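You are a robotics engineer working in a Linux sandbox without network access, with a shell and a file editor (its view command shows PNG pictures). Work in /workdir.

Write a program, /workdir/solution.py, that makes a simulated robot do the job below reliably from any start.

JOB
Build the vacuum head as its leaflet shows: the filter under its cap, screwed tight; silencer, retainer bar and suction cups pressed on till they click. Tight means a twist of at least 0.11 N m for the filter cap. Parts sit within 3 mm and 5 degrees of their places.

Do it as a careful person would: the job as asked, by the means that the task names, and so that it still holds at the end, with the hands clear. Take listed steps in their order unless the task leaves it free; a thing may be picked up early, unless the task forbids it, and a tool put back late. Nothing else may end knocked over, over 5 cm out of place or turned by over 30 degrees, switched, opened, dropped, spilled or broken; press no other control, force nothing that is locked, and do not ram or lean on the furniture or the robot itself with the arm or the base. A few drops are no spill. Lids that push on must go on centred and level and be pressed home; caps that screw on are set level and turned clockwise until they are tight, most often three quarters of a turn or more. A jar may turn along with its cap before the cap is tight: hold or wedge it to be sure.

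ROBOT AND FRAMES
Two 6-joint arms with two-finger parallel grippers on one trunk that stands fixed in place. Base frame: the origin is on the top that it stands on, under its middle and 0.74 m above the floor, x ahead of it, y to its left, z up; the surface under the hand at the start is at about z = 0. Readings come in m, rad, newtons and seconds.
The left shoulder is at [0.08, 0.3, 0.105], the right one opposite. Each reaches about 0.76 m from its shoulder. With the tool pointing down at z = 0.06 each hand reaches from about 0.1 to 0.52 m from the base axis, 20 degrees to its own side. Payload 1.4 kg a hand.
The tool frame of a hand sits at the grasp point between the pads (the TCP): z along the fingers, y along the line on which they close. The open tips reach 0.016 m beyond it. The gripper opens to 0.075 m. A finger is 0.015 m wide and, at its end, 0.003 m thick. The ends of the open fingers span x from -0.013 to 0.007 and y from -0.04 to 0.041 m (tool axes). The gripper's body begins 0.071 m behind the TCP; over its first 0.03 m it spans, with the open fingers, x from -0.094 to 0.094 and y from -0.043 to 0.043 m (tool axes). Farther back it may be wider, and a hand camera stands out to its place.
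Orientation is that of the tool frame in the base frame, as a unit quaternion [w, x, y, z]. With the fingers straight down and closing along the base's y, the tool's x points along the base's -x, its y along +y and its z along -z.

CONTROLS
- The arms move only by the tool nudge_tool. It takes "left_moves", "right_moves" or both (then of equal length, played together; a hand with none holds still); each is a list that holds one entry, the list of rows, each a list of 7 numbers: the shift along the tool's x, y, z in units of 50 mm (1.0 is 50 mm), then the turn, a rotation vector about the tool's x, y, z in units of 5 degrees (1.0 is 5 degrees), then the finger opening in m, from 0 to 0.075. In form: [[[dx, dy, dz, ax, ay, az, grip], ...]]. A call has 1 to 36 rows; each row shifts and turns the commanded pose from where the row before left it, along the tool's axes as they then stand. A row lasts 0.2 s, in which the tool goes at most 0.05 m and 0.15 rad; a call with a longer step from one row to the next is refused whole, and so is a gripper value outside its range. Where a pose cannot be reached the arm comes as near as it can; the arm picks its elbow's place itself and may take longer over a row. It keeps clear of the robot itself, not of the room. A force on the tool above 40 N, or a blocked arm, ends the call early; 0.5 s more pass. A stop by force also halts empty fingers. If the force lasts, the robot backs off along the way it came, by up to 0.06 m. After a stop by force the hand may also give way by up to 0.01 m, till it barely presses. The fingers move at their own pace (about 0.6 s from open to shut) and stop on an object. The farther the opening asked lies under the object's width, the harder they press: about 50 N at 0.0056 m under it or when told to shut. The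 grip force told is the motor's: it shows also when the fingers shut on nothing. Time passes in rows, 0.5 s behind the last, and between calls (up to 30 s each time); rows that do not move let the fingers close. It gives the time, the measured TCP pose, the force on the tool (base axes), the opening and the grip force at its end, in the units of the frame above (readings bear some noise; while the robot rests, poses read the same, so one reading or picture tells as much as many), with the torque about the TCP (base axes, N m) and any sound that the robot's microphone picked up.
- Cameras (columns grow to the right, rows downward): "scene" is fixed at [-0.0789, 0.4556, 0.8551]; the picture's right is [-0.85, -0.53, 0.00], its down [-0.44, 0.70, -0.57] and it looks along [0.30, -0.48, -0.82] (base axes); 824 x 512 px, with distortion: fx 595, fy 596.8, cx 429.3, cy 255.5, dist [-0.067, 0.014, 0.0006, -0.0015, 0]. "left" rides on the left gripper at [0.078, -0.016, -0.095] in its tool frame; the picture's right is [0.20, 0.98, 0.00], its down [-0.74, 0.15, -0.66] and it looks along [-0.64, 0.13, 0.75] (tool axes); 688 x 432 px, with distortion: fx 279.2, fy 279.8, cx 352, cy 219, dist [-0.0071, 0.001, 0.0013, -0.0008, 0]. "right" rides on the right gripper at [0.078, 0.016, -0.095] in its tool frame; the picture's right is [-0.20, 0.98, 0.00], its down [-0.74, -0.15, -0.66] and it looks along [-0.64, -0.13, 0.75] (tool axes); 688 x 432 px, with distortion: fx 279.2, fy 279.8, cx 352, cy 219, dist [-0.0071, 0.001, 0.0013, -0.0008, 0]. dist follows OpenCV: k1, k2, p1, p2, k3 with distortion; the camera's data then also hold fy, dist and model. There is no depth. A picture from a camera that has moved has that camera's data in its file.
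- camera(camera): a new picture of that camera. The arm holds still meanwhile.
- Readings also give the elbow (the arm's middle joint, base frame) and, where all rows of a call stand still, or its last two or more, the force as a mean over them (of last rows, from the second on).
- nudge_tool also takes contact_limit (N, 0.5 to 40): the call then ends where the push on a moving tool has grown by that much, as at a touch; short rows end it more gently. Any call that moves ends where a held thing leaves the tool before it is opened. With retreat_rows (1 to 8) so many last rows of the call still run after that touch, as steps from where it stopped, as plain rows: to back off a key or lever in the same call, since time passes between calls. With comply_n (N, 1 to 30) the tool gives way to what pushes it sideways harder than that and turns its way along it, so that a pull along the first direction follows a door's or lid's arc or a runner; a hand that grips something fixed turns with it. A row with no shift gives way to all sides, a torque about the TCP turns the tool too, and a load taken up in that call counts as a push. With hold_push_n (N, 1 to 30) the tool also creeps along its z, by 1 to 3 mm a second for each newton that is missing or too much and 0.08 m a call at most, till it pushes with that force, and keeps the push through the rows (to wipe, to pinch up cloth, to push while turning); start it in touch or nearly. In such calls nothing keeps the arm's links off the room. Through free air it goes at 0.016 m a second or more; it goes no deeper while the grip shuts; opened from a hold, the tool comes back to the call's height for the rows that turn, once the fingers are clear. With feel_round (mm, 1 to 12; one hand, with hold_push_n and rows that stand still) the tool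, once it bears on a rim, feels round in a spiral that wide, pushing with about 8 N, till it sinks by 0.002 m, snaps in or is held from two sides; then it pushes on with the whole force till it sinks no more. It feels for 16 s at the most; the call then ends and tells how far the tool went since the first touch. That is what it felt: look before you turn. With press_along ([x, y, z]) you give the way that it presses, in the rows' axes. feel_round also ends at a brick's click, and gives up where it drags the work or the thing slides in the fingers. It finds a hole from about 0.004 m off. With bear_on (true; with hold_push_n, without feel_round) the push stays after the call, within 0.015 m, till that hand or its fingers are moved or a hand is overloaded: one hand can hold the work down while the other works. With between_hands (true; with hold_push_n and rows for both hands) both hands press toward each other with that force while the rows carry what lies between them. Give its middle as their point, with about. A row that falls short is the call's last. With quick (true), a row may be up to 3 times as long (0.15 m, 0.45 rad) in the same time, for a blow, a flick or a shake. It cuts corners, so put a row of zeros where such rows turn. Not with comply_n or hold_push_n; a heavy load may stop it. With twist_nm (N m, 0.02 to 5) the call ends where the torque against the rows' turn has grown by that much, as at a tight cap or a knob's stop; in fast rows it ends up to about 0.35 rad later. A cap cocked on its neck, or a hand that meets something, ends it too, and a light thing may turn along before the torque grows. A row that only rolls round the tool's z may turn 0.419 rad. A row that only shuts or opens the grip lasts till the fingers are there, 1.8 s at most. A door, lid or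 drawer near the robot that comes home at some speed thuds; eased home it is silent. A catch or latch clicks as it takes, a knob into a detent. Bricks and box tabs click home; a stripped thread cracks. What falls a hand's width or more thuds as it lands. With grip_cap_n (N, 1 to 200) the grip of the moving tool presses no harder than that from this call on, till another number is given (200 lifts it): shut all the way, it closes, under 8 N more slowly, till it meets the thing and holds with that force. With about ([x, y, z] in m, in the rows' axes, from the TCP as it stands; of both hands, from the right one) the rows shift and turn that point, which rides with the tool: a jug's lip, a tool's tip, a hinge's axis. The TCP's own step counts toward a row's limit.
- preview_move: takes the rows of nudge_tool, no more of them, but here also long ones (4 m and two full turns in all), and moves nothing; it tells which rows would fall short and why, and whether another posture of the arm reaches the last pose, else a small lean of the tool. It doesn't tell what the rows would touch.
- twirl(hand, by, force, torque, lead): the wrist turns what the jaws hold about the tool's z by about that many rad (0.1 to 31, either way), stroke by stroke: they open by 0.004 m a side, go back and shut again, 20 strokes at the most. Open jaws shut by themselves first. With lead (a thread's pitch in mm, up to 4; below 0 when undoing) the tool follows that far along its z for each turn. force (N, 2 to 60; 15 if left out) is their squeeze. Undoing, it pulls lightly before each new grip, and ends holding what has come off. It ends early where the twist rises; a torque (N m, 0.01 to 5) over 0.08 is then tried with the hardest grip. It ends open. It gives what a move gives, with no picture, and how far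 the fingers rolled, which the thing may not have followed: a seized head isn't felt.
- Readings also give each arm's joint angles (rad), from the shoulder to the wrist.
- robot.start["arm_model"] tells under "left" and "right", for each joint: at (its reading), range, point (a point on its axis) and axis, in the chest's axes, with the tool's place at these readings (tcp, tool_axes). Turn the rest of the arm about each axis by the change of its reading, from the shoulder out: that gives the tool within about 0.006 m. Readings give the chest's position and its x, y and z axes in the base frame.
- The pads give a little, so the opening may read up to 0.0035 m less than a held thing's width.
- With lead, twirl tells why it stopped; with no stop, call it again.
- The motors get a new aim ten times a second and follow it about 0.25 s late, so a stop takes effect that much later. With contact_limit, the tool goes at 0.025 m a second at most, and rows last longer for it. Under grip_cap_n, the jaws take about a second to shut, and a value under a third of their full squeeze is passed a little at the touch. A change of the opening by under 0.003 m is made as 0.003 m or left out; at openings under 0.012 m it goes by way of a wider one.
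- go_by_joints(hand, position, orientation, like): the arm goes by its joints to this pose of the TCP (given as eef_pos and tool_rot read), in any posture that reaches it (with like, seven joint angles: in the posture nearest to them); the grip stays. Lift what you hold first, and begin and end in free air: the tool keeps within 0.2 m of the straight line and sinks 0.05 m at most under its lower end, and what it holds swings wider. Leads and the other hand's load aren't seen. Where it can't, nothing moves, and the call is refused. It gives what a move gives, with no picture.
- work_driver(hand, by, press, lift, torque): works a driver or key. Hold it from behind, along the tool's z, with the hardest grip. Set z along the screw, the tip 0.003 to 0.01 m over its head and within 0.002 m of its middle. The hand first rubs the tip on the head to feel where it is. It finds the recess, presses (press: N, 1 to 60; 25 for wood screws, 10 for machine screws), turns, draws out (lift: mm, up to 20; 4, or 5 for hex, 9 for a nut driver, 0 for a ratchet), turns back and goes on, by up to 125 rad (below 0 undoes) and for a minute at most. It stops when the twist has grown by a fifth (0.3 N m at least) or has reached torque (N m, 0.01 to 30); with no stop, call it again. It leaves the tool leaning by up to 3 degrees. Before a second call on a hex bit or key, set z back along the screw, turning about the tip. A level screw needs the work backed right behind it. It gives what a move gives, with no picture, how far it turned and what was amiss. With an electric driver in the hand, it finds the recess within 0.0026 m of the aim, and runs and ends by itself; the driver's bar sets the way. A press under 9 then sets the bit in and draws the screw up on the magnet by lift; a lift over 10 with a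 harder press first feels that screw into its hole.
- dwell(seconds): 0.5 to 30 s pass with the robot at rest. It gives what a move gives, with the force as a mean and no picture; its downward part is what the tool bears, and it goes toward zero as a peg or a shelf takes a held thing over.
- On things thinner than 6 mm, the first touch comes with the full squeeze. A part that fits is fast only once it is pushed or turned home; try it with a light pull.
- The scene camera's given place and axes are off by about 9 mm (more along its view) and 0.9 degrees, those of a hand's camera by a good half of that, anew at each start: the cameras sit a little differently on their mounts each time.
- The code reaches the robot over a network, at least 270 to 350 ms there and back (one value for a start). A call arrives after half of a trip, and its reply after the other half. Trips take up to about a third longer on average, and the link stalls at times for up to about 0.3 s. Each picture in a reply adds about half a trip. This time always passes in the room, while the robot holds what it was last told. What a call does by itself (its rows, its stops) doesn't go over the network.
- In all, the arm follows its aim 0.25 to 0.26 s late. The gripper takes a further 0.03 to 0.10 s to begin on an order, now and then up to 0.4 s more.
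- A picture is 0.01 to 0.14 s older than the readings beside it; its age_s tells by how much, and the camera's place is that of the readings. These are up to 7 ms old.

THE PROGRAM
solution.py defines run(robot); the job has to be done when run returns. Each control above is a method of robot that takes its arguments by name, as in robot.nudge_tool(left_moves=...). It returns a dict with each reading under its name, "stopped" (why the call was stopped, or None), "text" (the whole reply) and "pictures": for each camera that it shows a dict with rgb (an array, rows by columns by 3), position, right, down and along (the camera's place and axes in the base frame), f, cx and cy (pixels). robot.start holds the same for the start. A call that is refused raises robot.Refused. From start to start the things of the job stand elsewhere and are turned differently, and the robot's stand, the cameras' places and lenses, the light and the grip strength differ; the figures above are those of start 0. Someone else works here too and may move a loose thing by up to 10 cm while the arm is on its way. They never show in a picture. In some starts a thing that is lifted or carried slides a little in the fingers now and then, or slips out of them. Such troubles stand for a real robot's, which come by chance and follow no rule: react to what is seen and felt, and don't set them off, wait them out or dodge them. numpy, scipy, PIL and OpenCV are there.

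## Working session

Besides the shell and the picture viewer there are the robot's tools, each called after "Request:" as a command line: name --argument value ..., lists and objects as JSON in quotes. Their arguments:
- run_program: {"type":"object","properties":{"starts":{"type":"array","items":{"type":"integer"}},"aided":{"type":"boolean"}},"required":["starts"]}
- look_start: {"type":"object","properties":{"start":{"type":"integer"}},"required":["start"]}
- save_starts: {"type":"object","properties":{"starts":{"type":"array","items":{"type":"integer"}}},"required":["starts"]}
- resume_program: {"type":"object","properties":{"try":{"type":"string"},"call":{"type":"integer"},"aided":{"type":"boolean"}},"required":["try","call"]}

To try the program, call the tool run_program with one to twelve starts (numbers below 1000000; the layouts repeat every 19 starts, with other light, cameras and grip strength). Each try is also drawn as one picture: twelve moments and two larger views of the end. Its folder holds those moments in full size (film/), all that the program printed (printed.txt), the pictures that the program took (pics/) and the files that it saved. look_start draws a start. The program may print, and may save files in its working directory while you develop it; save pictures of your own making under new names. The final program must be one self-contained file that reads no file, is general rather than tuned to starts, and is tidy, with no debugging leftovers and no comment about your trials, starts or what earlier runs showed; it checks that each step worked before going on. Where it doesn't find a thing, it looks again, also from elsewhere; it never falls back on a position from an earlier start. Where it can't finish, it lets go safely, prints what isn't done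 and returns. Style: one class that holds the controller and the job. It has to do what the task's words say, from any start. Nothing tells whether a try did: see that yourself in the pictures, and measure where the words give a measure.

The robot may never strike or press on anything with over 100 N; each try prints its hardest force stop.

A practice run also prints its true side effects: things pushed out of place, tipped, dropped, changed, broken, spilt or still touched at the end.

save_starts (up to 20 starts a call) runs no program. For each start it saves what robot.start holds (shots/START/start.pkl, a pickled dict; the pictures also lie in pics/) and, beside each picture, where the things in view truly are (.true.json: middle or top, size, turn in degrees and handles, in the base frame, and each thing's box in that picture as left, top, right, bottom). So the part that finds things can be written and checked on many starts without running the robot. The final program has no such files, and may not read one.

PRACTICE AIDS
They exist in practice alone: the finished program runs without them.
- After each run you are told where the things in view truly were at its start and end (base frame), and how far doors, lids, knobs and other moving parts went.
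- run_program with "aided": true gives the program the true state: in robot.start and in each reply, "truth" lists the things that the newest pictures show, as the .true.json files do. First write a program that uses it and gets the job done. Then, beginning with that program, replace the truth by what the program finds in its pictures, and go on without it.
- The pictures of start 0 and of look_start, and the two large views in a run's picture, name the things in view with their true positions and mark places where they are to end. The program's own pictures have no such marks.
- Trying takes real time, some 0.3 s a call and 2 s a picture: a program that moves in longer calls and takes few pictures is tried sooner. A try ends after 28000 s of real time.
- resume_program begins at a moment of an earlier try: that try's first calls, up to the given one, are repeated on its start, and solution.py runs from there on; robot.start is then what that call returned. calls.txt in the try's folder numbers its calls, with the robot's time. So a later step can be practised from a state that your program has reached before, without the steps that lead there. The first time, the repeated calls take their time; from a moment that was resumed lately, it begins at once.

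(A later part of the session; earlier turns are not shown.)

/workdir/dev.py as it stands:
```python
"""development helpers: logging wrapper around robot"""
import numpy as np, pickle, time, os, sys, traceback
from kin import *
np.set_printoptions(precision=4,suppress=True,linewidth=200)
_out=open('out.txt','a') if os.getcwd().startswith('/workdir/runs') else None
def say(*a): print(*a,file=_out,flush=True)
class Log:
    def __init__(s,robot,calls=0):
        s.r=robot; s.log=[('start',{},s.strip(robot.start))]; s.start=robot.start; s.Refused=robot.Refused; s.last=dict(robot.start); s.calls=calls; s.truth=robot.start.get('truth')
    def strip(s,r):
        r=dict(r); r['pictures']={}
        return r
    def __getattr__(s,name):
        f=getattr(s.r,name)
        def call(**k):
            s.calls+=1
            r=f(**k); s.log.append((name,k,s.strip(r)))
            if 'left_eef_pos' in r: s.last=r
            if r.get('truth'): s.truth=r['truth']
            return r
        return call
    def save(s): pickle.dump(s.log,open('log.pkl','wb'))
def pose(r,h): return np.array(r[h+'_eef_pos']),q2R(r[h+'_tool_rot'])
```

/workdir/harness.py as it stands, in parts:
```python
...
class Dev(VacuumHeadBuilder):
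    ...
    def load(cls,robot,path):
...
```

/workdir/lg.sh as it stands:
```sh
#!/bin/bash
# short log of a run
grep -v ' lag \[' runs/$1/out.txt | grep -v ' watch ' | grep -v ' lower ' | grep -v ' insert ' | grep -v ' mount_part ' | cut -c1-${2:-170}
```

```bash
cd /workdir; grep -n -A45 '=== step 9' runs/034_start201/out.txt | cut -c1-200; python3 t31.py 034_start201 660 694; cat t31.py; cat tr.py
```

```text
283:=== step 9 suction cup call 643
284-#643 t1202 cpu141 mount_part suction cup
285-  #643 t1202 cpu142 pick suction cup left T[-2  1 24] 0.0208 0.0120
286-    take left True w 14.6 of 20.8 N 16.0 err [ 0.  -0.7  0.1] tilt 15 h 24 q1.00/54
287-  #653 t1227 cpu145 insert suction cup suction cup T[355  27 119]
288-    #656 t1232 cpu145 watch right suction cup L3
289-    lined 4 [True, True] q0.83/60 miss [-0.5  0.2  0.1] at [-14.4 -30.7 119.1] true [-15.  -31.3 119. ] tilt 1
290-    #672 t1252 cpu147 lower left 0.0072
291-      #673 lag [ 0.5  0.4 -0.8] z 127.6 F [ 0.6 -0.8  0.3] Tz -0.03 w 0.0195
292-      #674 lag [1.1 0.7 0. ] z 125.4 F [ 0.6 -0.9  2.2] Tz -0.02 w 0.0195
293-      #675 lag [1.  0.6 1.6] z 124.0 F [ 0.2 -0.6  4.5] Tz 0.02 w 0.0195
294-      -> 0.0001
295-  #675 t1258 cpu147 push suction cup
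296-    #676 lag [1.  0.4 1.5] z 124.0 F [ 0.1 -0.3  4.4] Tz -0.01 w 0.0194
297-    #678 lag [ 3.4 -4.1  4. ] z 121.8 F [ 0.1 -0.2  7.4] Tz -0.02 w 0.0194
298-    #680 lag [ 6.3 -6.1  5.4] z 120.2 F [-0.3 -0.   9.9] Tz -0.01 w 0.0194
299-    #682 lag [ 8.5 -8.1  7.4] z 119.3 F [ 0.2 -0.3 12.6] Tz -0.01 w 0.0194
300-    #684 lag [ 10.5 -10.7   7.4] z 116.6 F [ 1.3 -1.3 15.5] Tz -0.01 w 0.0194
301-    #686 lag [ 12.2 -13.4   9.3] z 115.8 F [ 1.3 -1.4 18.6] Tz 0.04 w 0.0194
302-    #688 lag [ 14.7 -14.9  10.6] z 114.6 F [ 0.5 -1.5 21. ] Tz 0.02 w 0.0194
303-    #689 lag [ 0.7  0.8 -4.5] z 121.0 F [ 0.6 -1.  -6.9] Tz -0.03 w 0.0194
304-    #689 t1274 cpu147 lower left 0.0094
305-      #690 lag [ 0.6  1.1 -2.1] z 120.3 F [ 1.6 -1.8 -0. ] Tz 0.03 w 0.0194
306-      -> 0.0088
307-  seat offset 0.0001 [True, True] q ['q0.75/107', 'q0.73/107'] true [-15.  -31.3 107. ] tilt 1
308-  #694 t1279 cpu147 regrip suction cup
309-    take left True w 19.8 of 20.8 N 15.3 err [-0.6 -0.1 -0.1] tilt 15 h 123 q0.73/107
310-  #703 t1294 cpu148 push suction cup
311-    #704 lag [ 0.5 -0.2  0.2] z 122.8 F [-0.3 -0.  -0. ] Tz -0.02 w 0.0195
312-    #706 lag [ 4.7 -4.2  3.6] z 121.4 F [ 0.5 -1.1  7.8] Tz 0.0 w 0.0195
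313-    #708 lag [ 7.  -7.2  6.2] z 121.0 F [ 0.3 -1.2 10.4] Tz 0.0 w 0.0195
314-    #710 lag [  8.6 -10.2   8.4] z 120.3 F [-0.3 -0.  12.8] Tz -0.02 w 0.0195
315-    #712 lag [ 11.8 -12.2  10.4] z 119.5 F [ 0.4 -0.6 17.8] Tz 0.01 w 0.0195
316-    #714 lag [ 13.8 -14.8  11.8] z 118.2 F [ 0.1 -0.8 21. ] Tz 0.01 w 0.0195
317-    #716 lag [ 16.3 -17.2  13.1] z 117.0 F [ 1.  -1.4 23.8] Tz -0.02 w 0.0195
318-    #718 lag [ 19.1 -19.5  14. ] z 115.4 F [ 1.1 -2.1 25.8] Tz -0.02 w 0.0195
319-    #720 lag [ 21.9 -22.9  13.5] z 112.6 F [ 1.  -1.5 25.8] Tz -0.01 w 0.0195
320-    #721 lag [ 0.1 -0.2 -1.2] z 124.4 F [-0.1  0.7 -2.9] Tz -0.01 w 0.0195
321-    #721 t1314 cpu148 lower left 0.0102
322-      #722 lag [0.1 0.2 0.4] z 123.0 F [-0.4  0.3  0.6] Tz -0.02 w 0.0195
323-      #723 lag [0.4 0.7 2.5] z 122.1 F [ 0.4 -1.   6.2] Tz -0.02 w 0.0195
324-      -> 0.0080
325-  #725 t1320 cpu148 watch right suction cup L1
326-  seat offset 0.0002 [True, True] q ['q0.96/114', 'q0.31/120'] true [-15.  -31.3 108. ] tilt 1
327-  SETBACK it has not clicked home
328-#729 t1327 cpu149 mount_part suction cup
661 left 8 to [360.  12. 136.] at [360.  13. 135.] q [-0.76  0.45  1.21  1.22 -0.17 -0.74] w 0.0195 other [ 362. -105.  144.] []
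664 left 8 to [360.  12. 136.] at [360.  13. 135.] q [-0.76  0.45  1.22  1.22 -0.16 -0.74] w 0.0195 other [ 362. -105.  144.] []
667 left 8 to [360.  12. 136.] at [360.  12. 136.] q [-0.75  0.46  1.2   1.23 -0.15 -0.74] w 0.0195 other [ 362. -105.  144.] []
670 left 8 to [360.  12. 136.] at [360.  12. 136.] q [-0.75  0.47  1.19  1.24 -0.15 -0.74] w 0.0195 other [ 362. -105.  144.] []
673 left 4 to [359.  12. 133.] at [360.  12. 133.] q [-0.75  0.47  1.2   1.23 -0.15 -0.74] w 0.0195 other [ 362. -105.  144.] []
674 left 4 to [359.  12. 130.] at [360.  12. 130.] q [-0.75  0.47  1.21  1.22 -0.15 -0.74] w 0.0195 other [ 362. -105.  144.] []
675 left 4 to [360.  12. 127.] at [360.  12. 129.] q [-0.75  0.46  1.23  1.21 -0.15 -0.74] w 0.0195 other [ 362. -105.  144.] []
676 left 2 to [360.  12. 129.] at [360.  12. 129.] q [-0.75  0.46  1.23  1.21 -0.15 -0.74] w 0.0194 other [ 362. -105.  144.] []
678 left 4 to [356.  16. 124.] at [359.  12. 127.] q [-0.76  0.46  1.24  1.2  -0.15 -0.74] w 0.0194 other [ 362. -105.  144.] []
680 left 4 to [356.  14. 123.] at [359.  12. 125.] q [-0.76  0.46  1.24  1.2  -0.15 -0.74] w 0.0194 other [ 362. -105.  144.] []
682 left 4 to [357.  15. 122.] at [359.  13. 124.] q [-0.76  0.46  1.24  1.2  -0.15 -0.74] w 0.0194 other [ 362. -105.  144.] []
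684 left 4 to [356.  16. 121.] at [358.  13. 121.] q [-0.76  0.47  1.24  1.2  -0.15 -0.74] w 0.0194 other [ 362. -105.  144.] []
686 left 4 to [356.  16. 118.] at [357.  13. 121.] q [-0.76  0.47  1.25  1.2  -0.15 -0.75] w 0.0194 other [ 362. -105.  144.] []
688 left 4 to [355.  16. 117.] at [357.  15. 119.] q [-0.76  0.47  1.25  1.2  -0.15 -0.75] w 0.0194 other [ 362. -105.  144.] []
689 left 10 to [372.  -1. 145.] at [360.  12. 126.] q [-0.75  0.46  1.23  1.2  -0.15 -0.75] w 0.0194 other [ 362. -105.  144.] []
690 left 4 to [360.  12. 123.] at [360.  13. 125.] q [-0.75  0.46  1.24  1.2  -0.15 -0.75] w 0.0194 other [ 362. -105.  144.] []
691 left 2 to [360.  13. 125.] at [360.  12. 126.] q [-0.75  0.46  1.24  1.2  -0.15 -0.75] w 0.0274 other [ 362. -105.  144.] []
692 left 4 to [350.  13. 165.] at [350.  12. 165.] q [-0.77  0.46  1.08  1.35 -0.15 -0.76] w 0.0274 other [ 362. -105.  144.] []
"""t31.py RUN first last: calls with poses, commanded end pose integrated from the rows"""
from harness import *
L=pickle.load(open('runs/%s/log.pkl'%sys.argv[1],'rb')); off=int(sys.argv[4]) if len(sys.argv)>4 else 0
def P(r,h):
    T=shift(*r[h+'_eef_pos']); T[:3,:3]=Rotation.from_quat(np.roll(r[h+'_tool_rot'],-1)).as_matrix(); return T
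prev=lambda c:next(L[i][2] for i in range(c-off-1,-1,-1) if 'left_eef_pos' in L[i][2])
for c in range(int(sys.argv[2]),int(sys.argv[3])+1):
    n,k,r=L[c-off]
    if n!='nudge_tool': continue
    h='left' if 'left_moves' in k else 'right'; rows=np.array(k[h+'_moves'][0]); T=P(prev(c),h)
    for row in rows: T=T@to_pose(row[:6]*np.repeat([0.05,5*DEG],3))
    print(c,h,len(rows),'to',(T[:3,3]*1000).round(),'at',(np.array(r[h+'_eef_pos'])*1000).round(),'q',arm_joints(h,P(r,h))[0].round(2),'w',r[h+'_gripper_width'],'other',(np.array(r[OTHER[h]+'_eef_pos'])*1000).round(),[l[:110] for l in r['text'].splitlines() if not l.startswith(('time','left_','right_','chest','left j','right j'))])
"""dev tracing subclass"""
from exp import *
import functools, time
def fmt(x):
    if isinstance(x,Record): return getattr(getattr(x,'kind',x),'name','R')
    if isinstance(x,np.ndarray): return 'T%s'%(x[:3,3]*1000).round().astype(int) if x.shape==(4,4) else 'A%s'%(x.shape,)
    if isinstance(x,float): return '%.4f'%x
    if isinstance(x,tuple): return '('+','.join(fmt(y) for y in x)+')'
    if isinstance(x,list): return 'L%d'%len(x)
    return str(x)[:60]
BUDGET=1300
class Traced(Dev):
    depth=0
    def log(s,*a): say('  '*s.depth+' '.join(str(x) for x in a))
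    def take_reply(s,r):
        if s.robot.calls>BUDGET: raise KeyError('call budget')
        h=[l for l in r['text'].splitlines() if l.startswith('heard') or 'reach' in l or 'leant' in l]
        if h or r['stopped']: s.log('#%d'%s.robot.calls,'!!',h,r['stopped'])
        return super().take_reply(r)
    def true_rel(s,part):
        T=s.robot.truth
        if not T: return ''
        bt=[t for t in T if t['name']=='vacuum head body']
        if not bt: return ''
        B=inverse(shift(*bt[0]['centre'][:2])@turn('z',bt[0]['yaw']*DEG)); me=apply(inverse(s.body),middle_of(part.kind,s.part_pose(part)))
        c=[(apply(B,t['centre']),t) for t in T if t['name']==NAME[part.kind.name]]
        if not c: return ''
        p,t=min(c,key=lambda c:np.linalg.norm(c[0]-me)); return 'true %s tilt %s'%((p*1000).round(1),t['tilt'])
    def fit_held(s,part,views,wobble):
        old=part.pose; ok=super().fit_held(part,views,wobble); m=lambda P:middle_of(part.kind,P)
        if not ok or np.ndim(wobble)==0 or np.abs(m(part.pose)-m(old)).max()>0.001: s.log('held',len(views),[getattr(v,'anchored','-') for v in views],'d',((m(part.pose)-m(old))*1000).round(1),'ang %.1f'%np.degrees(angle_between(old[:3,2],part.pose[:3,2])),LAST[-1],'at',(m(inverse(s.body)@views[0].tool@part.pose)*1000).round(1),s.true_rel(part))
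        return ok
    def line_up(s,part,goal,depth,hands):
        c=s.robot.calls; s.lining=True; P=super().line_up(part,goal,depth,hands); s.lining=False
        s.log('lined',(s.robot.calls-c)//(1+len(hands)),[v.anchored for v in s.shots[-len(hands):]],LAST[-1],'miss',((P-goal)[:3,3]*1000).round(1),'at',(middle_of(part.kind,inverse(s.body)@P)*1000).round(1),s.true_rel(part)); return P
    def anchor(s,view):
        f=super().anchor(view); d=np.linalg.norm(view.fix[:3,3])
        if not view.anchored or d>0.003: s.log('#%d'%s.robot.calls,'anchor',view.hand,view.anchored,'q%.2f/%d'%(f.quality,f.count),(view.fix[:3,3]*1000).round(1))
        return f
    def seat_offset(s,part,step,views):
        o=super().seat_offset(part,step,views); s.log('seat offset',fmt(o),[v.anchored for v in views],'q',LAST[-int(np.ceil(step.entry/0.005)):],s.true_rel(part)); return o
    def take(s,hand,part,tool,grasp,width):
        ok=super().take(hand,part,tool,grasp,width); e=inverse(tool)@s.felt_tool(hand)
        s.log('take',hand,ok,'w %.1f of %.1f'%(s.opening(hand)*1000,width*1000),'N',s.reading[hand+'_gripper_force'],'err',(e[:3,3]*1000).round(1),'tilt %.0f'%np.degrees(angle_between(tool[:3,2],-UP)),'h %.0f'%(tool[2,3]*1000),LAST[-1]); return ok
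    def send(s,hand,targets,**k):
        r=super().send(hand,targets,**k)
        if s.verbose: s.log('#%d'%s.robot.calls,'lag',((s.felt_tool(hand)-s.tool(hand))[:3,3]*1000).round(1),'z %.1f'%(s.felt_tool(hand)[2,3]*1000),'F',s.force(hand).round(1),'Tz',s.reading[hand+'_ft_torque'][2],'w',s.opening(hand))
        return r
    verbose=0
    def carry_out(s,step):
        k=[x is step for x in STEPS].index(True)
        if k<s.first: return True
        s.depth=0; s.dump('s%d'%k); s.log('=== step',k,step.kind.name,'call',s.robot.calls); return super().carry_out(step)
    first=0
    def map_bench(s,views):
        super().map_bench(views); s.log('map',len(s.boards),len(s.cloth),*[p.kind.name[-3:] for p in s.parts if not p.mounted and not p.hand])
    def allowed(s,hand,poses):
        ok=super().allowed(hand,poses)
        if not ok: s.log('#%d'%s.robot.calls,'PREVIEW',fmt(poses[-1]),s.robot.log[-1][2]['text'][:150])
        return ok
    def travel(s,hand,goal,onward=()):
        ok=super().travel(hand,goal,onward)
        if not ok: s.log('#%d'%s.robot.calls,'no travel',hand,fmt(goal))
        return ok
    def check_hold(s,hand):
        if s.held[hand] and s.opening(hand)<0.004: s.log('#%d'%s.robot.calls,'LOST',hand)
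        super().check_hold(hand)
LAST=['']
_fp=vh.fit_part
def _fit_part(*a,**k):
    f=_fp(*a,**k); LAST.append('q%.2f/%d'%(f.quality,f.count)); del LAST[:-30]; return f
vh.fit_part=_fit_part
def traced(name,verbose=0):
    def f(s,*a,**k):
        s.log('#%d t%.0f cpu%.0f'%(s.robot.calls,s.reading['time'],time.process_time()),name,*[fmt(x) for x in a]); s.depth+=1; s.verbose+=verbose
        try:
            r=getattr(super(Traced,s),name)(*a,**k)
            if r is not None and r is not True: s.log('->',fmt(r))
            return r
        except RuntimeError as e: s.log('SETBACK',e); raise
        finally: s.depth-=1; s.verbose-=verbose
    setattr(Traced,name,f)
for n in ('mount_part','pick','hand_over','insert','regrip','set_down','watch','survey','find_body','make_room'): traced(n)
for n in ('lower','push','screw_on','tighten'): traced(n,1)
class Aided(Traced):
    def loose_parts(s,kind):
        return [p for p in s.parts if p.kind is kind and not p.mounted and not p.hand]
def session(robot,src,f,name='s',cls=Aided):
    robot=Log(robot); b=cls.load(robot,src)
    if not b.parts: b.from_truth(); b.leaflets=np.array([[-0.85,0,0.53,0.85*0.47]])
    for p in b.parts: p.misses=getattr(p,'misses',0)
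    try: f(b)
    except Exception: say(traceback.format_exc())
    say('calls',robot.calls); b.dump(name); robot.save()

def full(robot,src=None,last=99):
    robot=Log(robot)
    try:
        if src:
            b=Traced.load(robot,src); b.first=int(src.split('/s')[-1]); b.depth=b.verbose=0
            for k,step in enumerate(STEPS[:last+1]):
                if not b.carry_out(step): break
            else:
                if last>=len(STEPS)-1: [b.park(h) for h in SIDE]
        else: b=Traced(robot); b.build()
    except Exception: say(traceback.format_exc())
    say('END calls',robot.calls,'t',b.reading['time'],'cpu',time.process_time()); b.dump('end'); robot.save()
```

```bash
cd /workdir; cat > t60.py <<'EOF'
"""t60.py RUN: all sounds in all replies"""
from harness import *
for run in sys.argv[1:]:
    L=pickle.load(open('runs/%s/log.pkl'%run,'rb'))
    out=[]
    for c,(n,k,r) in enumerate(L):
        t=r.get('text','') if isinstance(r,dict) else str(r)
        for l in t.splitlines():
            if 'heard' in l or 'snap' in l or 'click' in l or 'sound' in l: out.append((c,n,l[:60]))
    print(run,out)
EOF
python3 t60.py $(ls runs | grep '^034'); python3 - <<'EOF'
import pickle
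L=pickle.load(open('/workdir/runs/034_start201/log.pkl','rb'))
for c in (682,683,684,685,686): print(c,L[c][0],{k:v for k,v in L[c][1].items() if 'moves' not in k},L[c][2]['text'][:900],'\n')
EOF
tail -5 runs/034_start201/calls.txt; ls runs/034_start201
```

```text
034_start192 [(336, 'nudge_tool', 'heard: snap'), (540, 'nudge_tool', 'heard: snap'), (584, 'nudge_tool', 'heard: snap'), (619, 'nudge_tool', 'heard: snap'), (655, 'nudge_tool', 'heard: snap'), (709, 'nudge_tool', 'heard: snap')]
034_start196 [(599, 'nudge_tool', 'heard: snap'), (817, 'nudge_tool', 'heard: snap'), (859, 'nudge_tool', 'heard: snap'), (897, 'nudge_tool', 'heard: snap'), (1011, 'nudge_tool', 'heard: snap'), (1046, 'nudge_tool', 'heard: snap')]
034_start198 [(423, 'nudge_tool', 'heard: snap'), (618, 'nudge_tool', 'heard: snap'), (665, 'nudge_tool', 'heard: snap'), (703, 'nudge_tool', 'heard: snap'), (749, 'nudge_tool', 'heard: snap'), (787, 'nudge_tool', 'heard: snap')]
034_start199 [(414, 'nudge_tool', 'heard: snap'), (622, 'nudge_tool', 'heard: snap'), (671, 'nudge_tool', 'heard: snap'), (713, 'nudge_tool', 'heard: snap'), (761, 'nudge_tool', 'heard: snap'), (824, 'nudge_tool', 'heard: snap')]
034_start200 [(393, 'nudge_tool', 'heard: snap'), (626, 'nudge_tool', 'heard: snap'), (675, 'nudge_tool', 'heard: snap'), (715, 'nudge_tool', 'heard: snap'), (753, 'nudge_tool', 'heard: snap'), (806, 'nudge_tool', 'heard: snap')]
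034_start201 [(320, 'nudge_tool', 'heard: snap'), (599, 'nudge_tool', 'heard: snap'), (638, 'nudge_tool', 'heard: snap')]
034_start202 [(398, 'nudge_tool', 'heard: snap'), (620, 'nudge_tool', 'heard: snap'), (657, 'nudge_tool', 'heard: snap'), (798, 'nudge_tool', 'heard: snap'), (845, 'nudge_tool', 'heard: snap'), (881, 'nudge_tool', 'heard: snap')]
034_start203 [(372, 'nudge_tool', 'heard: snap'), (556, 'nudge_tool', 'heard: snap'), (603, 'nudge_tool', 'heard: snap'), (647, 'nudge_tool', 'heard: snap'), (691, 'nudge_tool', 'heard: snap'), (731, 'nudge_tool', 'heard: snap')]
034_start206 [(323, 'nudge_tool', 'heard: snap'), (529, 'nudge_tool', 'heard: snap'), (567, 'nudge_tool', 'heard: snap'), (605, 'nudge_tool', 'heard: snap'), (653, 'nudge_tool', 'heard: snap'), (696, 'nudge_tool', 'heard: snap')]
034_start207 [(432, 'nudge_tool', 'heard: snap'), (634, 'nudge_tool', 'heard: snap'), (676, 'nudge_tool', 'heard: snap'), (716, 'nudge_tool', 'heard: snap'), (756, 'nudge_tool', 'heard: snap'), (800, 'nudge_tool', 'heard: snap')]
682 nudge_tool {} time: 1265.4
left_eef_pos: [0.3588, 0.013, 0.1242]
left_tool_rot: [0.138, -0.004, 0.99, -0.025]
left_ft_force: [0.4, 0.1, 12.4]
left_mean force: [0.17, -0.32, 12.59]
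left_ft_torque: [-0.02, -0.03, -0.01]
left_gripper_width: 0.0194
left_gripper_force: 27.1
left_joint angles: [0.754, 0.464, 0.0, 1.241, 1.201, 1.723, 0.745]
left_elbow: [0.1611, 0.2049, 0.3409]
right_eef_pos: [0.3615, -0.1048, 0.1444]
right_tool_rot: [0.326, -0.557, 0.702, 0.302]
right_ft_force: [0.1, -0.3, -0.9]
right_mean force: [0.09, -0.27, 0.12]
right_ft_torque: [0.04, -0.01, 0.02]
right_gripper_width: 0.075
right_gripper_force: 0.1
right_joint angles: [0.304, -0.021, 0.0, 1.93, 0.709, 0.775, -0.815]
right_elbow: [0.0739, -0.2959, 0.3688]
left joints allow a turn about the tool's z of: [1.396, -1.222]
chest position: [0.0002, -0.0001, 0.1048]
chest axes: [[1.0, 0.0, 0.0002], [0.0, 1.0, 0.0], [-0.0002, 0.0, 1.0]] 

683 preview_move {} every row is in reach 

684 nudge_tool {} time: 1267.4
left_eef_pos: [0.3582, 0.0132, 0.1214]
left_tool_rot: [0.134, -0.003, 0.991, -0.022]
left_ft_force: [0.4, -0.7, 15.4]
left_mean force: [1.28, -1.29, 15.46]
left_ft_torque: [-0.01, -0.03, -0.01]
left_gripper_width: 0.0194
left_gripper_force: 27.2
left_joint angles: [0.756, 0.469, 0.0, 1.243, 1.203, 1.723, 0.745]
left_elbow: [0.1609, 0.2038, 0.3401]
right_eef_pos: [0.3615, -0.1047, 0.1444]
right_tool_rot: [0.326, -0.557, 0.702, 0.302]
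right_ft_force: [0.0, 0.4, 0.2]
right_mean force: [-0.23, 0.14, 0.09]
right_ft_torque: [0.05, 0.04, 0.01]
right_gripper_width: 0.075
right_gripper_force: 0.0
right_joint angles: [0.304, -0.021, 0.0, 1.93, 0.709, 0.775, -0.815]
right_elbow: [0.0739, -0.2959, 0.3688]
left joints allow a turn about the tool's z of: [1.222, -1.222]
chest position: [0.0002, -0.0001, 0.1048]
chest axes: [[1.0, 0.0, 0.0002], [0.0, 1.0, 0.0], [-0.0002, 0.0, 1.0]] 

685 preview_move {} every row is in reach 

686 nudge_tool {} time: 1269.3
left_eef_pos: [0.3573, 0.0133, 0.1206]
left_tool_rot: [0.134, -0.003, 0.991, -0.021]
left_ft_force: [2.0, -1.0, 19.2]
left_mean force: [1.29, -1.44, 18.6]
left_ft_torque: [-0.02, -0.04, 0.04]
left_gripper_width: 0.0194
left_gripper_force: 27.1
left_joint angles: [0.757, 0.469, 0.0, 1.246, 1.201, 1.724, 0.745]
left_elbow: [0.1609, 0.204, 0.3411]
right_eef_pos: [0.3615, -0.1047, 0.1444]
right_tool_rot: [0.326, -0.557, 0.702, 0.302]
right_ft_force: [0.3, -0.5, 0.1]
right_mean force: [0.46, -0.05, 0.01]
right_ft_torque: [0.0, 0.03, 0.01]
right_gripper_width: 0.075
right_gripper_force: 0.0
right_joint angles: [0.304, -0.021, 0.0, 1.93, 0.709, 0.775, -0.815]
right_elbow: [0.0739, -0.2959, 0.3688]
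left joints allow a turn about the tool's z of: [1.222, -1.222]
chest position: [0.0002, -0.0001, 0.1048]
chest axes: [[1.0, 0.0, 0.0002], [0.0, 1.0, 0.0], [-0.0002, 0.0, 1.0]] 

1200 1946.9 s camera
1201 1947.5 s preview_move
1202 1952.1 s nudge_tool
1203 1952.5 s preview_move
1204 1959.1 s nudge_tool
calls.txt
end.pkl
film
film.png
log.pkl
out.txt
pics
printed.txt
s0.pkl
s1.pkl
s2.pkl
s3.pkl
s4.pkl
s5.pkl
s6.pkl
s7.pkl
s8.pkl
s9.pkl
solution.py
```

```bash
cd /workdir; cat > t61.py <<'EOF'
"""pushes without a snap"""
import re,glob,sys
for f in sorted(glob.glob('runs/03[1-9]*/out.txt')+glob.glob('runs/029*/out.txt')):
    L=open(f).read().splitlines(); n=0
    for i,l in enumerate(L):
        if re.search(r'cpu\d+ push ',l):
            j=i+1
            while j<len(L) and L[j].startswith('    '): j+=1
            blk=L[i:j+1]
            if not any('snap' in b for b in blk):
                n+=1
                if n>3: continue
                print(f); k=[x for x,b in enumerate(blk) if ' lower ' in b]
                k=k[0] if k else len(blk)
                print('\n'.join(b[:130] for b in [blk[0],blk[1]]+blk[max(k-3,2):k]+blk[-1:]))
EOF
python3 t61.py | head -120; grep -n 'STEPS' -B3 -A14 src/e_parts.py | tail -40
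```

```text
runs/031_start13/out.txt
  #336 t686 cpu76 push silencer
    #337 lag [-0.8 -0.7  2.8] z 101.8 F [ 1.5 -0.7  8.1] Tz 0.15 w 0.0183
    #343 lag [-22.2  37.4  53.5] z 86.9 F [-6.2 10.4 32.5] Tz 0.12 w 0.0183
    #344 lag [-2.6 -2.1  7.6] z 98.6 F [ 8.7 -6.5 29. ] Tz 1.41 w 0.0183
  seat offset 0.0014 q ['q0.91/118', 'q0.91/118', 'q0.66/125'] true [38.9 30.8 78. ] tilt 0
  seat offset 0.0014 q ['q0.91/118', 'q0.91/118', 'q0.66/125'] true [38.9 30.8 78. ] tilt 0
runs/031_start18/out.txt
  #1081 t1963 cpu258 push suction cup
    #1082 lag [0.4 1.7 4.2] z 116.3 F [-0.1 -0.2  1.2] Tz 0.0 w 0.0192
    #1087 lag [0. 0. 0.] z 101.7 F [-0.7 -3.  21.9] Tz -0.03 w 0.0192
    #1088 lag [ 1.6 -4.5 -3. ] z 101.0 F [-0.6 -3.5 20.7] Tz 0.01 w 0.0192
  #1090 !! ["right hand out of reach, approached as far as the arm can: row 2 (row 2: the arm would meet the robot's body; short b
  #1090 !! ["right hand out of reach, approached as far as the arm can: row 2 (row 2: the arm would meet the robot's body; short b
runs/032_start18/out.txt
  #852 t1561 cpu191 push suction cup
    #853 lag [-1.  -0.1  1.2] z 128.1 F [0.4 0.5 4.4] Tz 0.0 w 0.0195
    #869 lag [-19.1  16.5  14.9] z 118.7 F [-5.5  0.1 28. ] Tz 0.01 w 0.0195
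    #870 lag [-1.9  0.4  0.7] z 127.5 F [ 0.2 -0.1  2.2] Tz 0.0 w 0.0195
  seat offset None [True, True] q ['q0.01/100', 'q0.07/104'] true [ 14.3 -31.  107. ] tilt 4
  seat offset None [True, True] q ['q0.01/100', 'q0.07/104'] true [ 14.3 -31.  107. ] tilt 4
runs/032_start18/out.txt
  #1070 t1978 cpu294 push suction cup
    #1071 lag [ 0.9 -1.3  2.8] z 120.3 F [-1.1  3.1  4.8] Tz -0.01 w 0.0195
    #1077 lag [  2.9 -39.8  34. ] z 110.0 F [ 0.4 -3.5 13.4] Tz -0.05 w 0.0195
    #1078 lag [1.3 0.3 0.5] z 118.0 F [-0.1  1.1 -0.5] Tz 0.02 w 0.0195
  #1082 anchor right True q0.78/144 [-1.7  2.1 -1.3]
  #1082 anchor right True q0.78/144 [-1.7  2.1 -1.3]
runs/032_start4/out.txt
  #425 t840 cpu104 push silencer
    #426 lag [-0.2 -0.  -0.1] z 89.2 F [0.4 0.7 0.7] Tz -0.03 w 0.0186
    #442 lag [26.7 16.6 16.6] z 79.7 F [ 2.5  3.9 26.9] Tz -0.03 w 0.0186
    #443 lag [-1.6  0.4 -0.1] z 89.2 F [2.5 1.  0. ] Tz 0.04 w 0.0186
  #445 t863 cpu105 watch left silencer L1
  #445 t863 cpu105 watch left silencer L1
runs/034_start201/out.txt
  #675 t1258 cpu147 push suction cup
    #676 lag [1.  0.4 1.5] z 124.0 F [ 0.1 -0.3  4.4] Tz -0.01 w 0.0194
    #686 lag [ 12.2 -13.4   9.3] z 115.8 F [ 1.3 -1.4 18.6] Tz 0.04 w 0.0194
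    #688 lag [ 14.7 -14.9  10.6] z 114.6 F [ 0.5 -1.5 21. ] Tz 0.02 w 0.0194
    #689 lag [ 0.7  0.8 -4.5] z 121.0 F [ 0.6 -1.  -6.9] Tz -0.03 w 0.0194
  seat offset 0.0001 [True, True] q ['q0.75/107', 'q0.73/107'] true [-15.  -31.3 107. ] tilt 1
runs/034_start201/out.txt
  #703 t1294 cpu148 push suction cup
    #704 lag [ 0.5 -0.2  0.2] z 122.8 F [-0.3 -0.  -0. ] Tz -0.02 w 0.0195
    #718 lag [ 19.1 -19.5  14. ] z 115.4 F [ 1.1 -2.1 25.8] Tz -0.02 w 0.0195
    #720 lag [ 21.9 -22.9  13.5] z 112.6 F [ 1.  -1.5 25.8] Tz -0.01 w 0.0195
    #721 lag [ 0.1 -0.2 -1.2] z 124.4 F [-0.1  0.7 -2.9] Tz -0.01 w 0.0195
  #725 t1320 cpu148 watch right suction cup L1
runs/034_start201/out.txt
  #740 t1343 cpu150 push suction cup
    #741 lag [ 0.6 -0.6  1.2] z 121.2 F [ 0.9 -0.9  3.5] Tz 0.01 w 0.0194
    #755 lag [ 16.9 -19.   13.8] z 112.9 F [ 1.5 -2.2 26.2] Tz -0.01 w 0.0194
    #757 lag [ 20.7 -20.8  14.2] z 110.9 F [ 0.7 -1.9 27.4] Tz -0.04 w 0.0194
    #758 lag [ 1.1 -0.3 -0.9] z 122.2 F [ 0.6 -0.8 -2.5] Tz 0.01 w 0.0192
  #762 t1369 cpu150 watch right suction cup L1
runs/034_start203/out.txt
  #338 t698 cpu92 push silencer
    #339 lag [-0.1  0.6  2.5] z 100.9 F [ 2.7 -0.9  9.4] Tz 0.23 w 0.0184
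    #345 lag [-10.3  17.8  32. ] z 92.7 F [-3.2  7.5 25.3] Tz 0.28 w 0.0184
    #347 lag [-14.   24.1  39.4] z 90.3 F [-5.1  8.4 25.7] Tz 0.19 w 0.0184
    #348 lag [ 0.3  0.6 -0.3] z 101.1 F [1.  0.2 3.4] Tz 0.06 w 0.0184
  seat offset 0.0016 [True, True] q ['q0.93/120', 'q0.93/120', 'q0.62/124'] true [39.9 30.9 78. ] tilt 0
109-    return Record(kind=kind, seat=shift(*place, height), entry=entry, rest=rest, caught=caught, play=play, snaps=snaps)
110-
111-
112:STEPS = [step(FILTER, COLLAR, TOP, 0.012), step(CAP, COLLAR, TOP, 0.034, 0.005, 0.0035, 0.0004),
113-         step(SILENCER, SILENCER_HOLE, 0.054, 0.011, 0.0015, 0.005, snaps=True),
114-         *[step(STEM, hole, 0.05, 0.015) for hole in STEM_HOLES],
115-         step(BAR, (0, STEM_HOLES[0][1]), PAD_TOP, 0.0335, 0.0015, snaps=True),
116-         *[step(CUP, hole, 0.0954, 0.0076, 0.0045, snaps=True) for hole in STEM_HOLES]]
117-
118-SLAB = hull(corners([-0.1, 0.1], [-0.07, 0.07], [-0.01, 0.008]))
119-SLAB_EDGES = [(box_edge((-0.1, 0.1), (-0.07, 0.07), 0.008, 0.008), ANY, 0),
120-              (box_edge((-0.055, 0.055), (-0.0675, -0.056), 0.008, 0.006), BRIGHT, 0)]
121-LABEL = hull(corners([-0.055, 0.055], [-0.0675, -0.056], [0, 0.016]))
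122-RACK = hull(corners([-0.09, 0.09], [-0.04, -0.016], [0, 0.026]))
123-STEM_BOARD = Record(
124-    solids=[SLAB, RACK], dark_spots=[(x, -0.028) for x in np.arange(-0.08, 0.081, 0.016)],
125-    balls=np.vstack([beads((x, 0.012, 0.011), (x, 0.058, 0.011), 0.0035, 0.006) for x in (-0.028, 0.028)]),
126-    outline=edge_model(SLAB_EDGES + [(box_edge((-0.09, 0.09), (-0.04, -0.016), 0.026, 0.006), ANY, 0)],
```

```bash
cd /workdir; for s in 192 196 198 199 200 201 202 203 206 207; do echo == $s; grep -A30 ' tighten ' runs/034_start$s/out.txt | grep -E 'lag' | awk '{for(i=1;i<=NF;i++) if($i=="Tz") printf "%s ", $(i+1)} END{print ""}'; grep -E 'SETBACK|END' runs/034_start$s/out.txt | grep -v '^    ' | uniq -c | head -12; done
```

```text
== 192
0.13 0.14 0.21 0.21 0.18 0.13 0.14 0.15 0.15 0.28 0.42 -0.02 -0.01 0.01 0.0 0.0 0.0 
      1 END calls 718 t 1362.5 cpu 135.331975016
== 196
0.0 0.06 0.13 0.15 0.15 0.16 0.1 0.15 0.13 0.13 0.22 0.17 0.15 0.18 0.12 0.14 0.12 0.08 0.1 0.19 0.22 0.28 0.28 0.02 -0.01 
      1   SETBACK it has slid in the fingers
      1   SETBACK it does not go into its place
      1   SETBACK it is no longer there
      1 END calls 1055 t 1876.4 cpu 173.914160579
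== 198
0.05 0.11 0.18 0.21 0.11 0.18 0.15 0.02 0.09 0.17 0.16 0.2 0.16 0.09 0.1 0.19 0.21 0.28 0.21 0.22 0.22 0.21 0.14 0.07 0.11 0.11 0.02 0.19 0.03 0.08 0.07 0.15 0.17 0.17 0.29 0.3 0.01 0.0 -0.04 0.0 0.03 0.0 -0.03 -0.02 -0.02 
      1 END calls 796 t 1413.6 cpu 144.191229341
== 199
0.04 0.09 0.05 0.14 0.03 0.08 0.12 0.14 0.16 0.13 0.15 0.13 0.12 0.13 0.2 0.3 0.34 0.03 0.0 
      1 END calls 833 t 1484.0 cpu 154.198331281
== 200
0.03 0.1 0.16 0.17 0.18 0.09 0.18 0.18 0.13 0.17 0.13 0.23 0.18 0.2 0.31 0.5 0.02 0.04 
      1   SETBACK it is no longer there
      1 END calls 815 t 1530.4 cpu 169.854688894
== 201
0.14 0.19 0.13 0.19 0.17 0.15 0.2 0.12 0.19 0.21 0.19 0.16 0.17 0.22 0.26 0.33 0.02 0.0 
      1   SETBACK the fingers did not get hold of it
      1   SETBACK it has shifted in the fingers
     14   SETBACK it has not clicked home
      1 END calls 1204 t 1959.1 cpu 177.913667876
== 202
0.04 0.17 0.13 0.14 0.12 0.15 0.18 0.13 0.21 0.11 0.2 0.23 0.29 -0.02 0.02 
      1   SETBACK the way is blocked
      2   SETBACK it does not show in the fingers
      1 END calls 890 t 1569.9 cpu 167.535682166
== 203
0.06 0.12 0.11 0.17 0.18 0.16 0.22 0.2 0.21 0.14 0.16 0.24 0.25 0.0 -0.02 -0.02 -0.03 0.22 
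      1   SETBACK the way is blocked
      1 END calls 740 t 1382.5 cpu 157.570764514
== 206
0.0 0.04 0.04 0.06 0.05 0.1 0.15 0.15 0.14 0.14 0.13 0.14 0.09 0.17 0.21 0.29 0.31 0.04 -0.05 
      1 END calls 705 t 1299.4 cpu 132.533697522
== 207
0.1 0.11 0.09 0.13 0.17 0.15 0.1 0.14 0.14 0.13 0.07 0.12 0.12 0.12 0.15 0.11 0.16 0.19 0.18 0.15 0.09 0.14 0.12 0.15 0.08 0.1 0.06 0.08 0.07 0.17 0.19 0.19 0.19 0.22 0.37 0.45 0.07 -0.01 0.02 -0.01 -0.02 0.0 0.02 0.03 0.02 0.0 
      1 END calls 809 t 1446.6 cpu 154.531090706
```

```bash
cd /workdir; cat > t62.py <<'EOF'
"""t62.py RUN: cap yaw and torque along tighten"""
from harness import *
import re
for run in sys.argv[1:]:
    L=pickle.load(open('runs/%s/log.pkl'%run,'rb')); T=open('runs/%s/out.txt'%run).read().splitlines()
    a=[int(re.search(r'#(\d+)',l)[1]) for l in T if ' tighten ' in l]; b=[int(re.search(r'call (\d+)',l)[1]) for l in T if '=== step 2' in l][0]
    print(run); out=[]
    for c in range(a[0]-6,b):
        n,k,r=L[c]
        if 'left_eef_pos' not in r: continue
        cap=[t for t in r.get('truth',[]) if 'cap' in t['name']]
        h='left' if 'left_moves' in k else 'right'
        out.append('%d:%s/%.2f/%.1f'%(c,cap[0]['yaw'] if cap else '-',r[h+'_ft_torque'][2],np.degrees(r[h+'_joint angles'][6])))
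    print(' '.join(out)); print(cap)
EOF
python3 t62.py 034_start203 034_start196 034_start200 034_start192
```

```text
034_start203
259:-122.0/-0.01/-44.8 260:-122.0/0.02/-44.8 261:-150.0/-0.16/-20.5 262:-150.0/0.01/-21.0 263:-150.0/0.00/-45.4 264:-150.0/0.01/-45.4 265:-150.0/0.06/-45.3 266:-150.0/0.06/-45.1 267:-150.0/0.12/-44.9 268:-150.0/0.11/-44.7 269:-150.0/0.17/-43.9 270:-151.0/0.18/-43.8 271:-151.0/0.16/-42.9 272:-152.0/0.22/-42.3 273:-153.0/0.20/-41.5 274:-153.0/0.21/-40.8 275:-154.0/0.14/-40.3 276:-154.0/0.16/-39.7 277:-155.0/0.24/-39.1 278:-155.0/0.25/-39.0 279:-154.0/0.00/-37.4 280:-154.0/-0.02/-37.2 282:-154.0/0.03/-33.3
[{'name': 'filter cap', 'centre': [0.172, -0.061, 0.086], 'size': [0.034, 0.034, 0.041], 'yaw': -154.0, 'tilt': 0, 'foot_top_z': [0.065, 0.106]}]
034_start196
522:-18.0/0.04/115.4 523:-18.0/0.04/115.4 524:-71.0/-0.15/62.5 525:-71.0/-0.01/62.5 526:-71.0/-0.03/116.1 527:-71.0/-0.01/116.1 528:-71.0/-0.03/115.8 529:-71.0/0.00/115.7 530:-71.0/0.06/115.3 531:-71.0/0.13/114.9 532:-72.0/0.15/114.0 533:-73.0/0.15/113.3 534:-73.0/0.16/112.7 535:-74.0/0.10/112.0 536:-74.0/0.15/111.2 537:-75.0/0.13/110.5 538:-75.0/0.13/109.5 539:-75.0/0.22/109.2 540:-75.0/0.17/108.6 541:-75.0/0.15/107.5 542:-75.0/0.18/106.8 543:-75.0/0.12/105.7 544:-75.0/0.14/105.3 545:-75.0/0.12/104.4 546:-75.0/0.08/103.4 547:-75.0/0.10/102.9 548:-75.0/0.19/102.7 549:-75.0/0.22/102.2 550:-75.0/0.28/101.6 551:-75.0/0.28/100.9 552:-75.0/0.02/99.4 553:-75.0/-0.01/98.8 555:-75.0/0.01/-85.6
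[{'name': 'filter cap', 'centre': [0.239, 0.091, 0.086], 'size': [0.034, 0.034, 0.041], 'yaw': -75.0, 'tilt': 0, 'foot_top_z': [0.065, 0.106]}]
034_start200
307:-65.0/0.04/114.0 308:-65.0/-0.05/113.9 309:-116.0/-0.12/61.3 310:-116.0/-0.02/61.2 311:-116.0/-0.02/113.9 312:-116.0/-0.02/113.9 313:-116.0/0.05/113.8 314:-116.0/0.03/113.7 315:-117.0/0.10/113.3 316:-117.0/0.16/112.8 317:-117.0/0.17/112.5 318:-118.0/0.18/112.1 319:-119.0/0.09/110.4 320:-120.0/0.18/110.0 321:-120.0/0.18/109.5 322:-121.0/0.13/108.9 323:-121.0/0.17/108.0 324:-123.0/0.13/106.9 325:-123.0/0.23/106.4 326:-123.0/0.18/105.8 327:-124.0/0.20/105.5 328:-124.0/0.31/105.1 329:-124.0/0.50/104.8 330:-124.0/0.02/102.7 331:-124.0/0.04/102.4 333:-124.0/0.01/-51.5
[{'name': 'filter cap', 'centre': [0.321, 0.056, 0.086], 'size': [0.034, 0.034, 0.041], 'yaw': -124.0, 'tilt': 0, 'foot_top_z': [0.065, 0.106]}]
034_start192
259:-134.0/0.00/73.4 260:-135.0/0.00/73.4 261:164.0/-0.14/11.7 262:164.0/0.02/11.7 263:164.0/-0.01/73.8 264:164.0/-0.03/73.8 265:164.0/0.07/73.8 266:164.0/0.13/73.7 267:164.0/0.14/73.1 268:163.0/0.21/72.7 269:163.0/0.21/71.9 270:162.0/0.18/71.3 271:161.0/0.13/70.6 272:160.0/0.14/69.5 273:160.0/0.15/69.2 274:160.0/0.15/68.5 275:160.0/0.28/68.4 276:160.0/0.42/68.2 277:160.0/-0.02/66.1 278:160.0/-0.01/67.2 280:160.0/0.01/-33.0
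[{'name': 'filter cap', 'centre': [0.372, -0.014, 0.086], 'size': [0.034, 0.034, 0.041], 'yaw': 160.0, 'tilt': 0, 'foot_top_z': [0.065, 0.106]}]
```

```bash
cd /workdir; bash lg.sh 034_start196 190 | sed -n '/=== step 1/,/=== step 2/p' | head -90; bash lg.sh 034_start202 190 | grep -B12 -A14 -E '^  SETBACK' | head -120
```

```text
=== step 1 filter cap call 155
  #155 t284 cpu52 pick filter cap right T[ 0 10  8] 0.0332 0.0120
    take right True w 32.4 of 33.2 N 18.8 err [-1.  -0.6 -1.7] tilt 14 h 36 q0.89/82
  #165 t306 cpu53 hand_over filter cap filter cap
    held 2 [False, False] d [-0.2  0.  16.8] ang 26.8 q0.84/143 at [ 79.1 -34.7 120.8] true [ 78.6 -34.7 121. ] tilt 94
    SETBACK it has slid in the fingers
  SETBACK it has slid in the fingers
  #172 t322 cpu58 hand_over filter cap filter cap
    held 2 [False, False] d [-0.4  0.1  0.6] ang 0.9 q0.86/153 at [ 65.5 -14.3 141.7] true [ 66.2 -13.3 142. ] tilt 69
    take left True w 32.4 of 33.2 N 19.7 err [ 1.  -0.1  0.7] tilt 81 h 145 q0.94/83
    lined 2 [True, True] q0.91/111 miss [ 0.3 -0.3  0.1] at [-35.6  30.9 123.6] true [-35.7  30.3 123. ] tilt 1
      -> 0.0069
    lined 3 [True, True] q0.94/112 miss [-0.  -0.5  0.3] at [-36.3  30.7 123.8] true [-36.7  30.  123. ] tilt 1
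      -> 0.0066
    lined 2 [True, True] q0.93/109 miss [ 0.4 -0.3 -0.8] at [-35.2  30.  122.7] true [-35.5  29.4 122. ] tilt 1
      -> 0.0066
    lined 4 [True, True] q0.96/111 miss [-0.3 -0.4  0.7] at [-36.   31.4 124.2] true [-35.7  30.3 124. ] tilt 1
      -> 0.0067
    lined 0 [True, True] q0.94/111 miss [0.1 0.4 0.6] at [-36.9  31.3 124.1] true [-36.7  30.  124. ] tilt 1
      -> 0.0074
    lined 3 [True, True] q0.95/110 miss [-0.3  0.1  0.3] at [-35.4  31.  123.8] true [-35.7  30.3 123. ] tilt 1
      -> 0.0073
    lined 4 [True, True] q0.95/110 miss [ 0.6  0.3 -1. ] at [-36.   32.1 122.5] true [-36.   31.3 122. ] tilt 1
      -> 0.0066
    lined 4 [True, True] q0.95/110 miss [ 0.1 -0.5  0.6] at [-35.9  29.5 124.1] true [-36.4  29.1 124. ] tilt 1
      -> 0.0069
    held 2 [True, True] d [0.1 0.  2.2] ang 3.0 q0.91/114 at [-35.3  29.2 122.6] true [-35.2  28.4 122. ] tilt 4
    lined 3 [True, True] q0.89/117 miss [-0.   0.4  0.4] at [-35.3  32.5 123.9] true [-35.1  31.6 123. ] tilt 2
      -> 0.0069
    lined 5 [True, True] q0.92/117 miss [-0.4  2.2 -1.3] at [-38.1  32.8 122.2] true [-38.2  31.7 122. ] tilt 0
      -> 0.0067
    lined 2 [True, True] q0.91/115 miss [ 0.4 -0.2  0. ] at [-34.8  30.2 123.5] true [-34.5  29.6 123. ] tilt 1
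      -> 0.0068
    lined 5 [True, True] q0.88/115 miss [-0.4 -0.8  0.5] at [-36.1  31.5 124. ] true [-36.   31.3 124. ] tilt 0
      -> 0.0065
    SETBACK it does not go into its place
  SETBACK it does not go into its place
    lined 1 [True, True] q0.85/119 miss [-0.   0.3  1.1] at [-36.1  31.1 124.6] true [-37.  31. 125.] tilt 2
      -> -0.0002
  seat offset 0.0046 [True, True] q ['q0.83/171', 'q0.87/171', 'q0.85/172', 'q0.35/173', 'q0.32/165', 'q0.24/164', 'q0.20/159'] true [-37.  31.  90.] tilt 0
  #485 t803 cpu78 screw_on filter cap
    #524 !! [] stopped in row 12 (left hand): the torque grew by the amount asked; the commanded pose is now the measured one
    #528 t947 cpu79 tighten left A(42, 4, 4)
  seat offset 0.0016 [True, True] q ['q0.92/88', 'q0.91/88', 'q0.91/88', 'q0.43/87', 'q0.38/92', 'q0.34/90', 'q0.29/85'] true [-37.  31.  86.] tilt 0
=== step 2 silencer call 557
=== step 10 suction cup call 902
  #902 t1598 cpu140 pick suction cup right T[-2 -1 24] 0.0208 0.0120
    SETBACK it is no longer there
  SETBACK it is no longer there
  #908 t1612 cpu141 survey
    #920 no travel left T[327   8 171]
    #980 t1721 cpu142 find_body L22
    map 2 2 cup cup
  #980 t1721 cpu166 pick suction cup right T[-1  2 24] 0.0208 0.0120
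    take right True w 15.4 of 20.8 N 10.1 err [-0.9  0.4  0.4] tilt 15 h 25 q0.86/49
    held 2 [True, True] d [ 0.5 -0.  -1.3] ang 0.4 q0.98/66 at [ 13.2 -32.7 127.3] true [ 13.5 -32.5 127. ] tilt 0
    lined 2 [True, True] q0.95/41 miss [-0.5  0.1  0.3] at [ 13.5 -31.  119.3] true [ 12.9 -30.6 119. ] tilt 0
      -> -0.0003
  #1004 t1792 cpu169 push suction cup
    #1011 !! ['heard: snap'] None
  seat offset -0.0004 [True, True] q ['q0.87/62', 'q0.29/77'] true [ 12.9 -30.6 107. ] tilt 0
=== step 11 suction cup call 1016
  #1016 t1806 cpu170 pick suction cup right T[ 0 10  8] 0.0162 0.0120
    take right True w 15.1 of 16.2 N 11.8 err [-1.   1.2 -0. ] tilt 15 h 29 q0.99/68
    lined 1 [True, True] q0.86/51 miss [ 0.1  0.3 -0.1] at [ 42.1 -30.7 118.9] true [ 41.1 -30.9 119. ] tilt 1
      -> 0.0013
  #1039 t1851 cpu174 push suction cup
    #1046 !! ['heard: snap'] None
  seat offset -0.0007 [True, True] q ['q0.86/92', 'q0.86/93'] true [ 41.4 -31.8 107. ] tilt 4
END calls 1055 t 1876.4 cpu 173.914160579
    held 2 [True, True] d [ 0.7 -0.   1.6] ang 0.4 q0.98/59 at [-42.8 -32.3 126.1] true [-43. -32. 126.] tilt 1
    lined 1 [True, True] q0.96/54 miss [0.1 0.  0.9] at [-41.9 -31.  119.9] true [-42. -31. 120.] tilt 1
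      -> 0.0002
  #648 t1150 cpu120 push suction cup
    #657 !! ['heard: snap'] None
  seat offset -0.0001 [True, True] q ['q0.98/100', 'q0.36/108'] true [-42. -31. 107.] tilt 0
=== step 9 suction cup call 662
  #662 t1164 cpu122 pick suction cup right T[-2 -3 23] 0.0208 0.0120
    take right True w 14.8 of 20.8 N 14.0 err [-1.4 -0.4  0.8] tilt 14 h 24 q1.00/52
    #674 !! [] stopped in row 16 (right hand): the held thing left the tool; the commanded pose is now the measured one
    #674 no travel right T[ 217 -121  138]
    SETBACK the way is blocked
  SETBACK the way is blocked
    held 2 [True, True] d [0. 0. 0.] ang 0.0 q0.15/55 at [-13.9 -30.9 127.7] true [-42. -31. 107.] tilt 0
    SETBACK it does not show in the fingers
  SETBACK it does not show in the fingers
    held 2 [True, True] d [0. 0. 0.] ang 0.0 q0.21/58 at [-13.9 -32.  127.8] true [-42. -31. 107.] tilt 0
    SETBACK it does not show in the fingers
  SETBACK it does not show in the fingers
#691 t1220 cpu129 set_down suction cup
  #698 t1236 cpu130 survey
    #713 no travel left T[259  32 173]
    #713 no travel left T[259  32 158]
    #713 no travel left T[259  32 143]
    #746 no travel right T[259 -32 173]
    #746 no travel right T[259 -32 158]
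    #746 no travel right T[259 -32 143]
    #764 t1333 cpu131 find_body L20
    map 2 2 cup cup cup
  #764 t1333 cpu152 pick suction cup right T[ 0  2 24] 0.0208 0.0120
    take right True w 14.6 of 20.8 N 13.7 err [ 0.2 -0.5 -0.3] tilt 15 h 32 q0.98/51
    lined 2 [True, True] q0.78/67 miss [-0.1 -0.5 -0.6] at [-14.1 -31.4 118.4] true [-14. -32. 118.] tilt 0
      -> 0.0015
```

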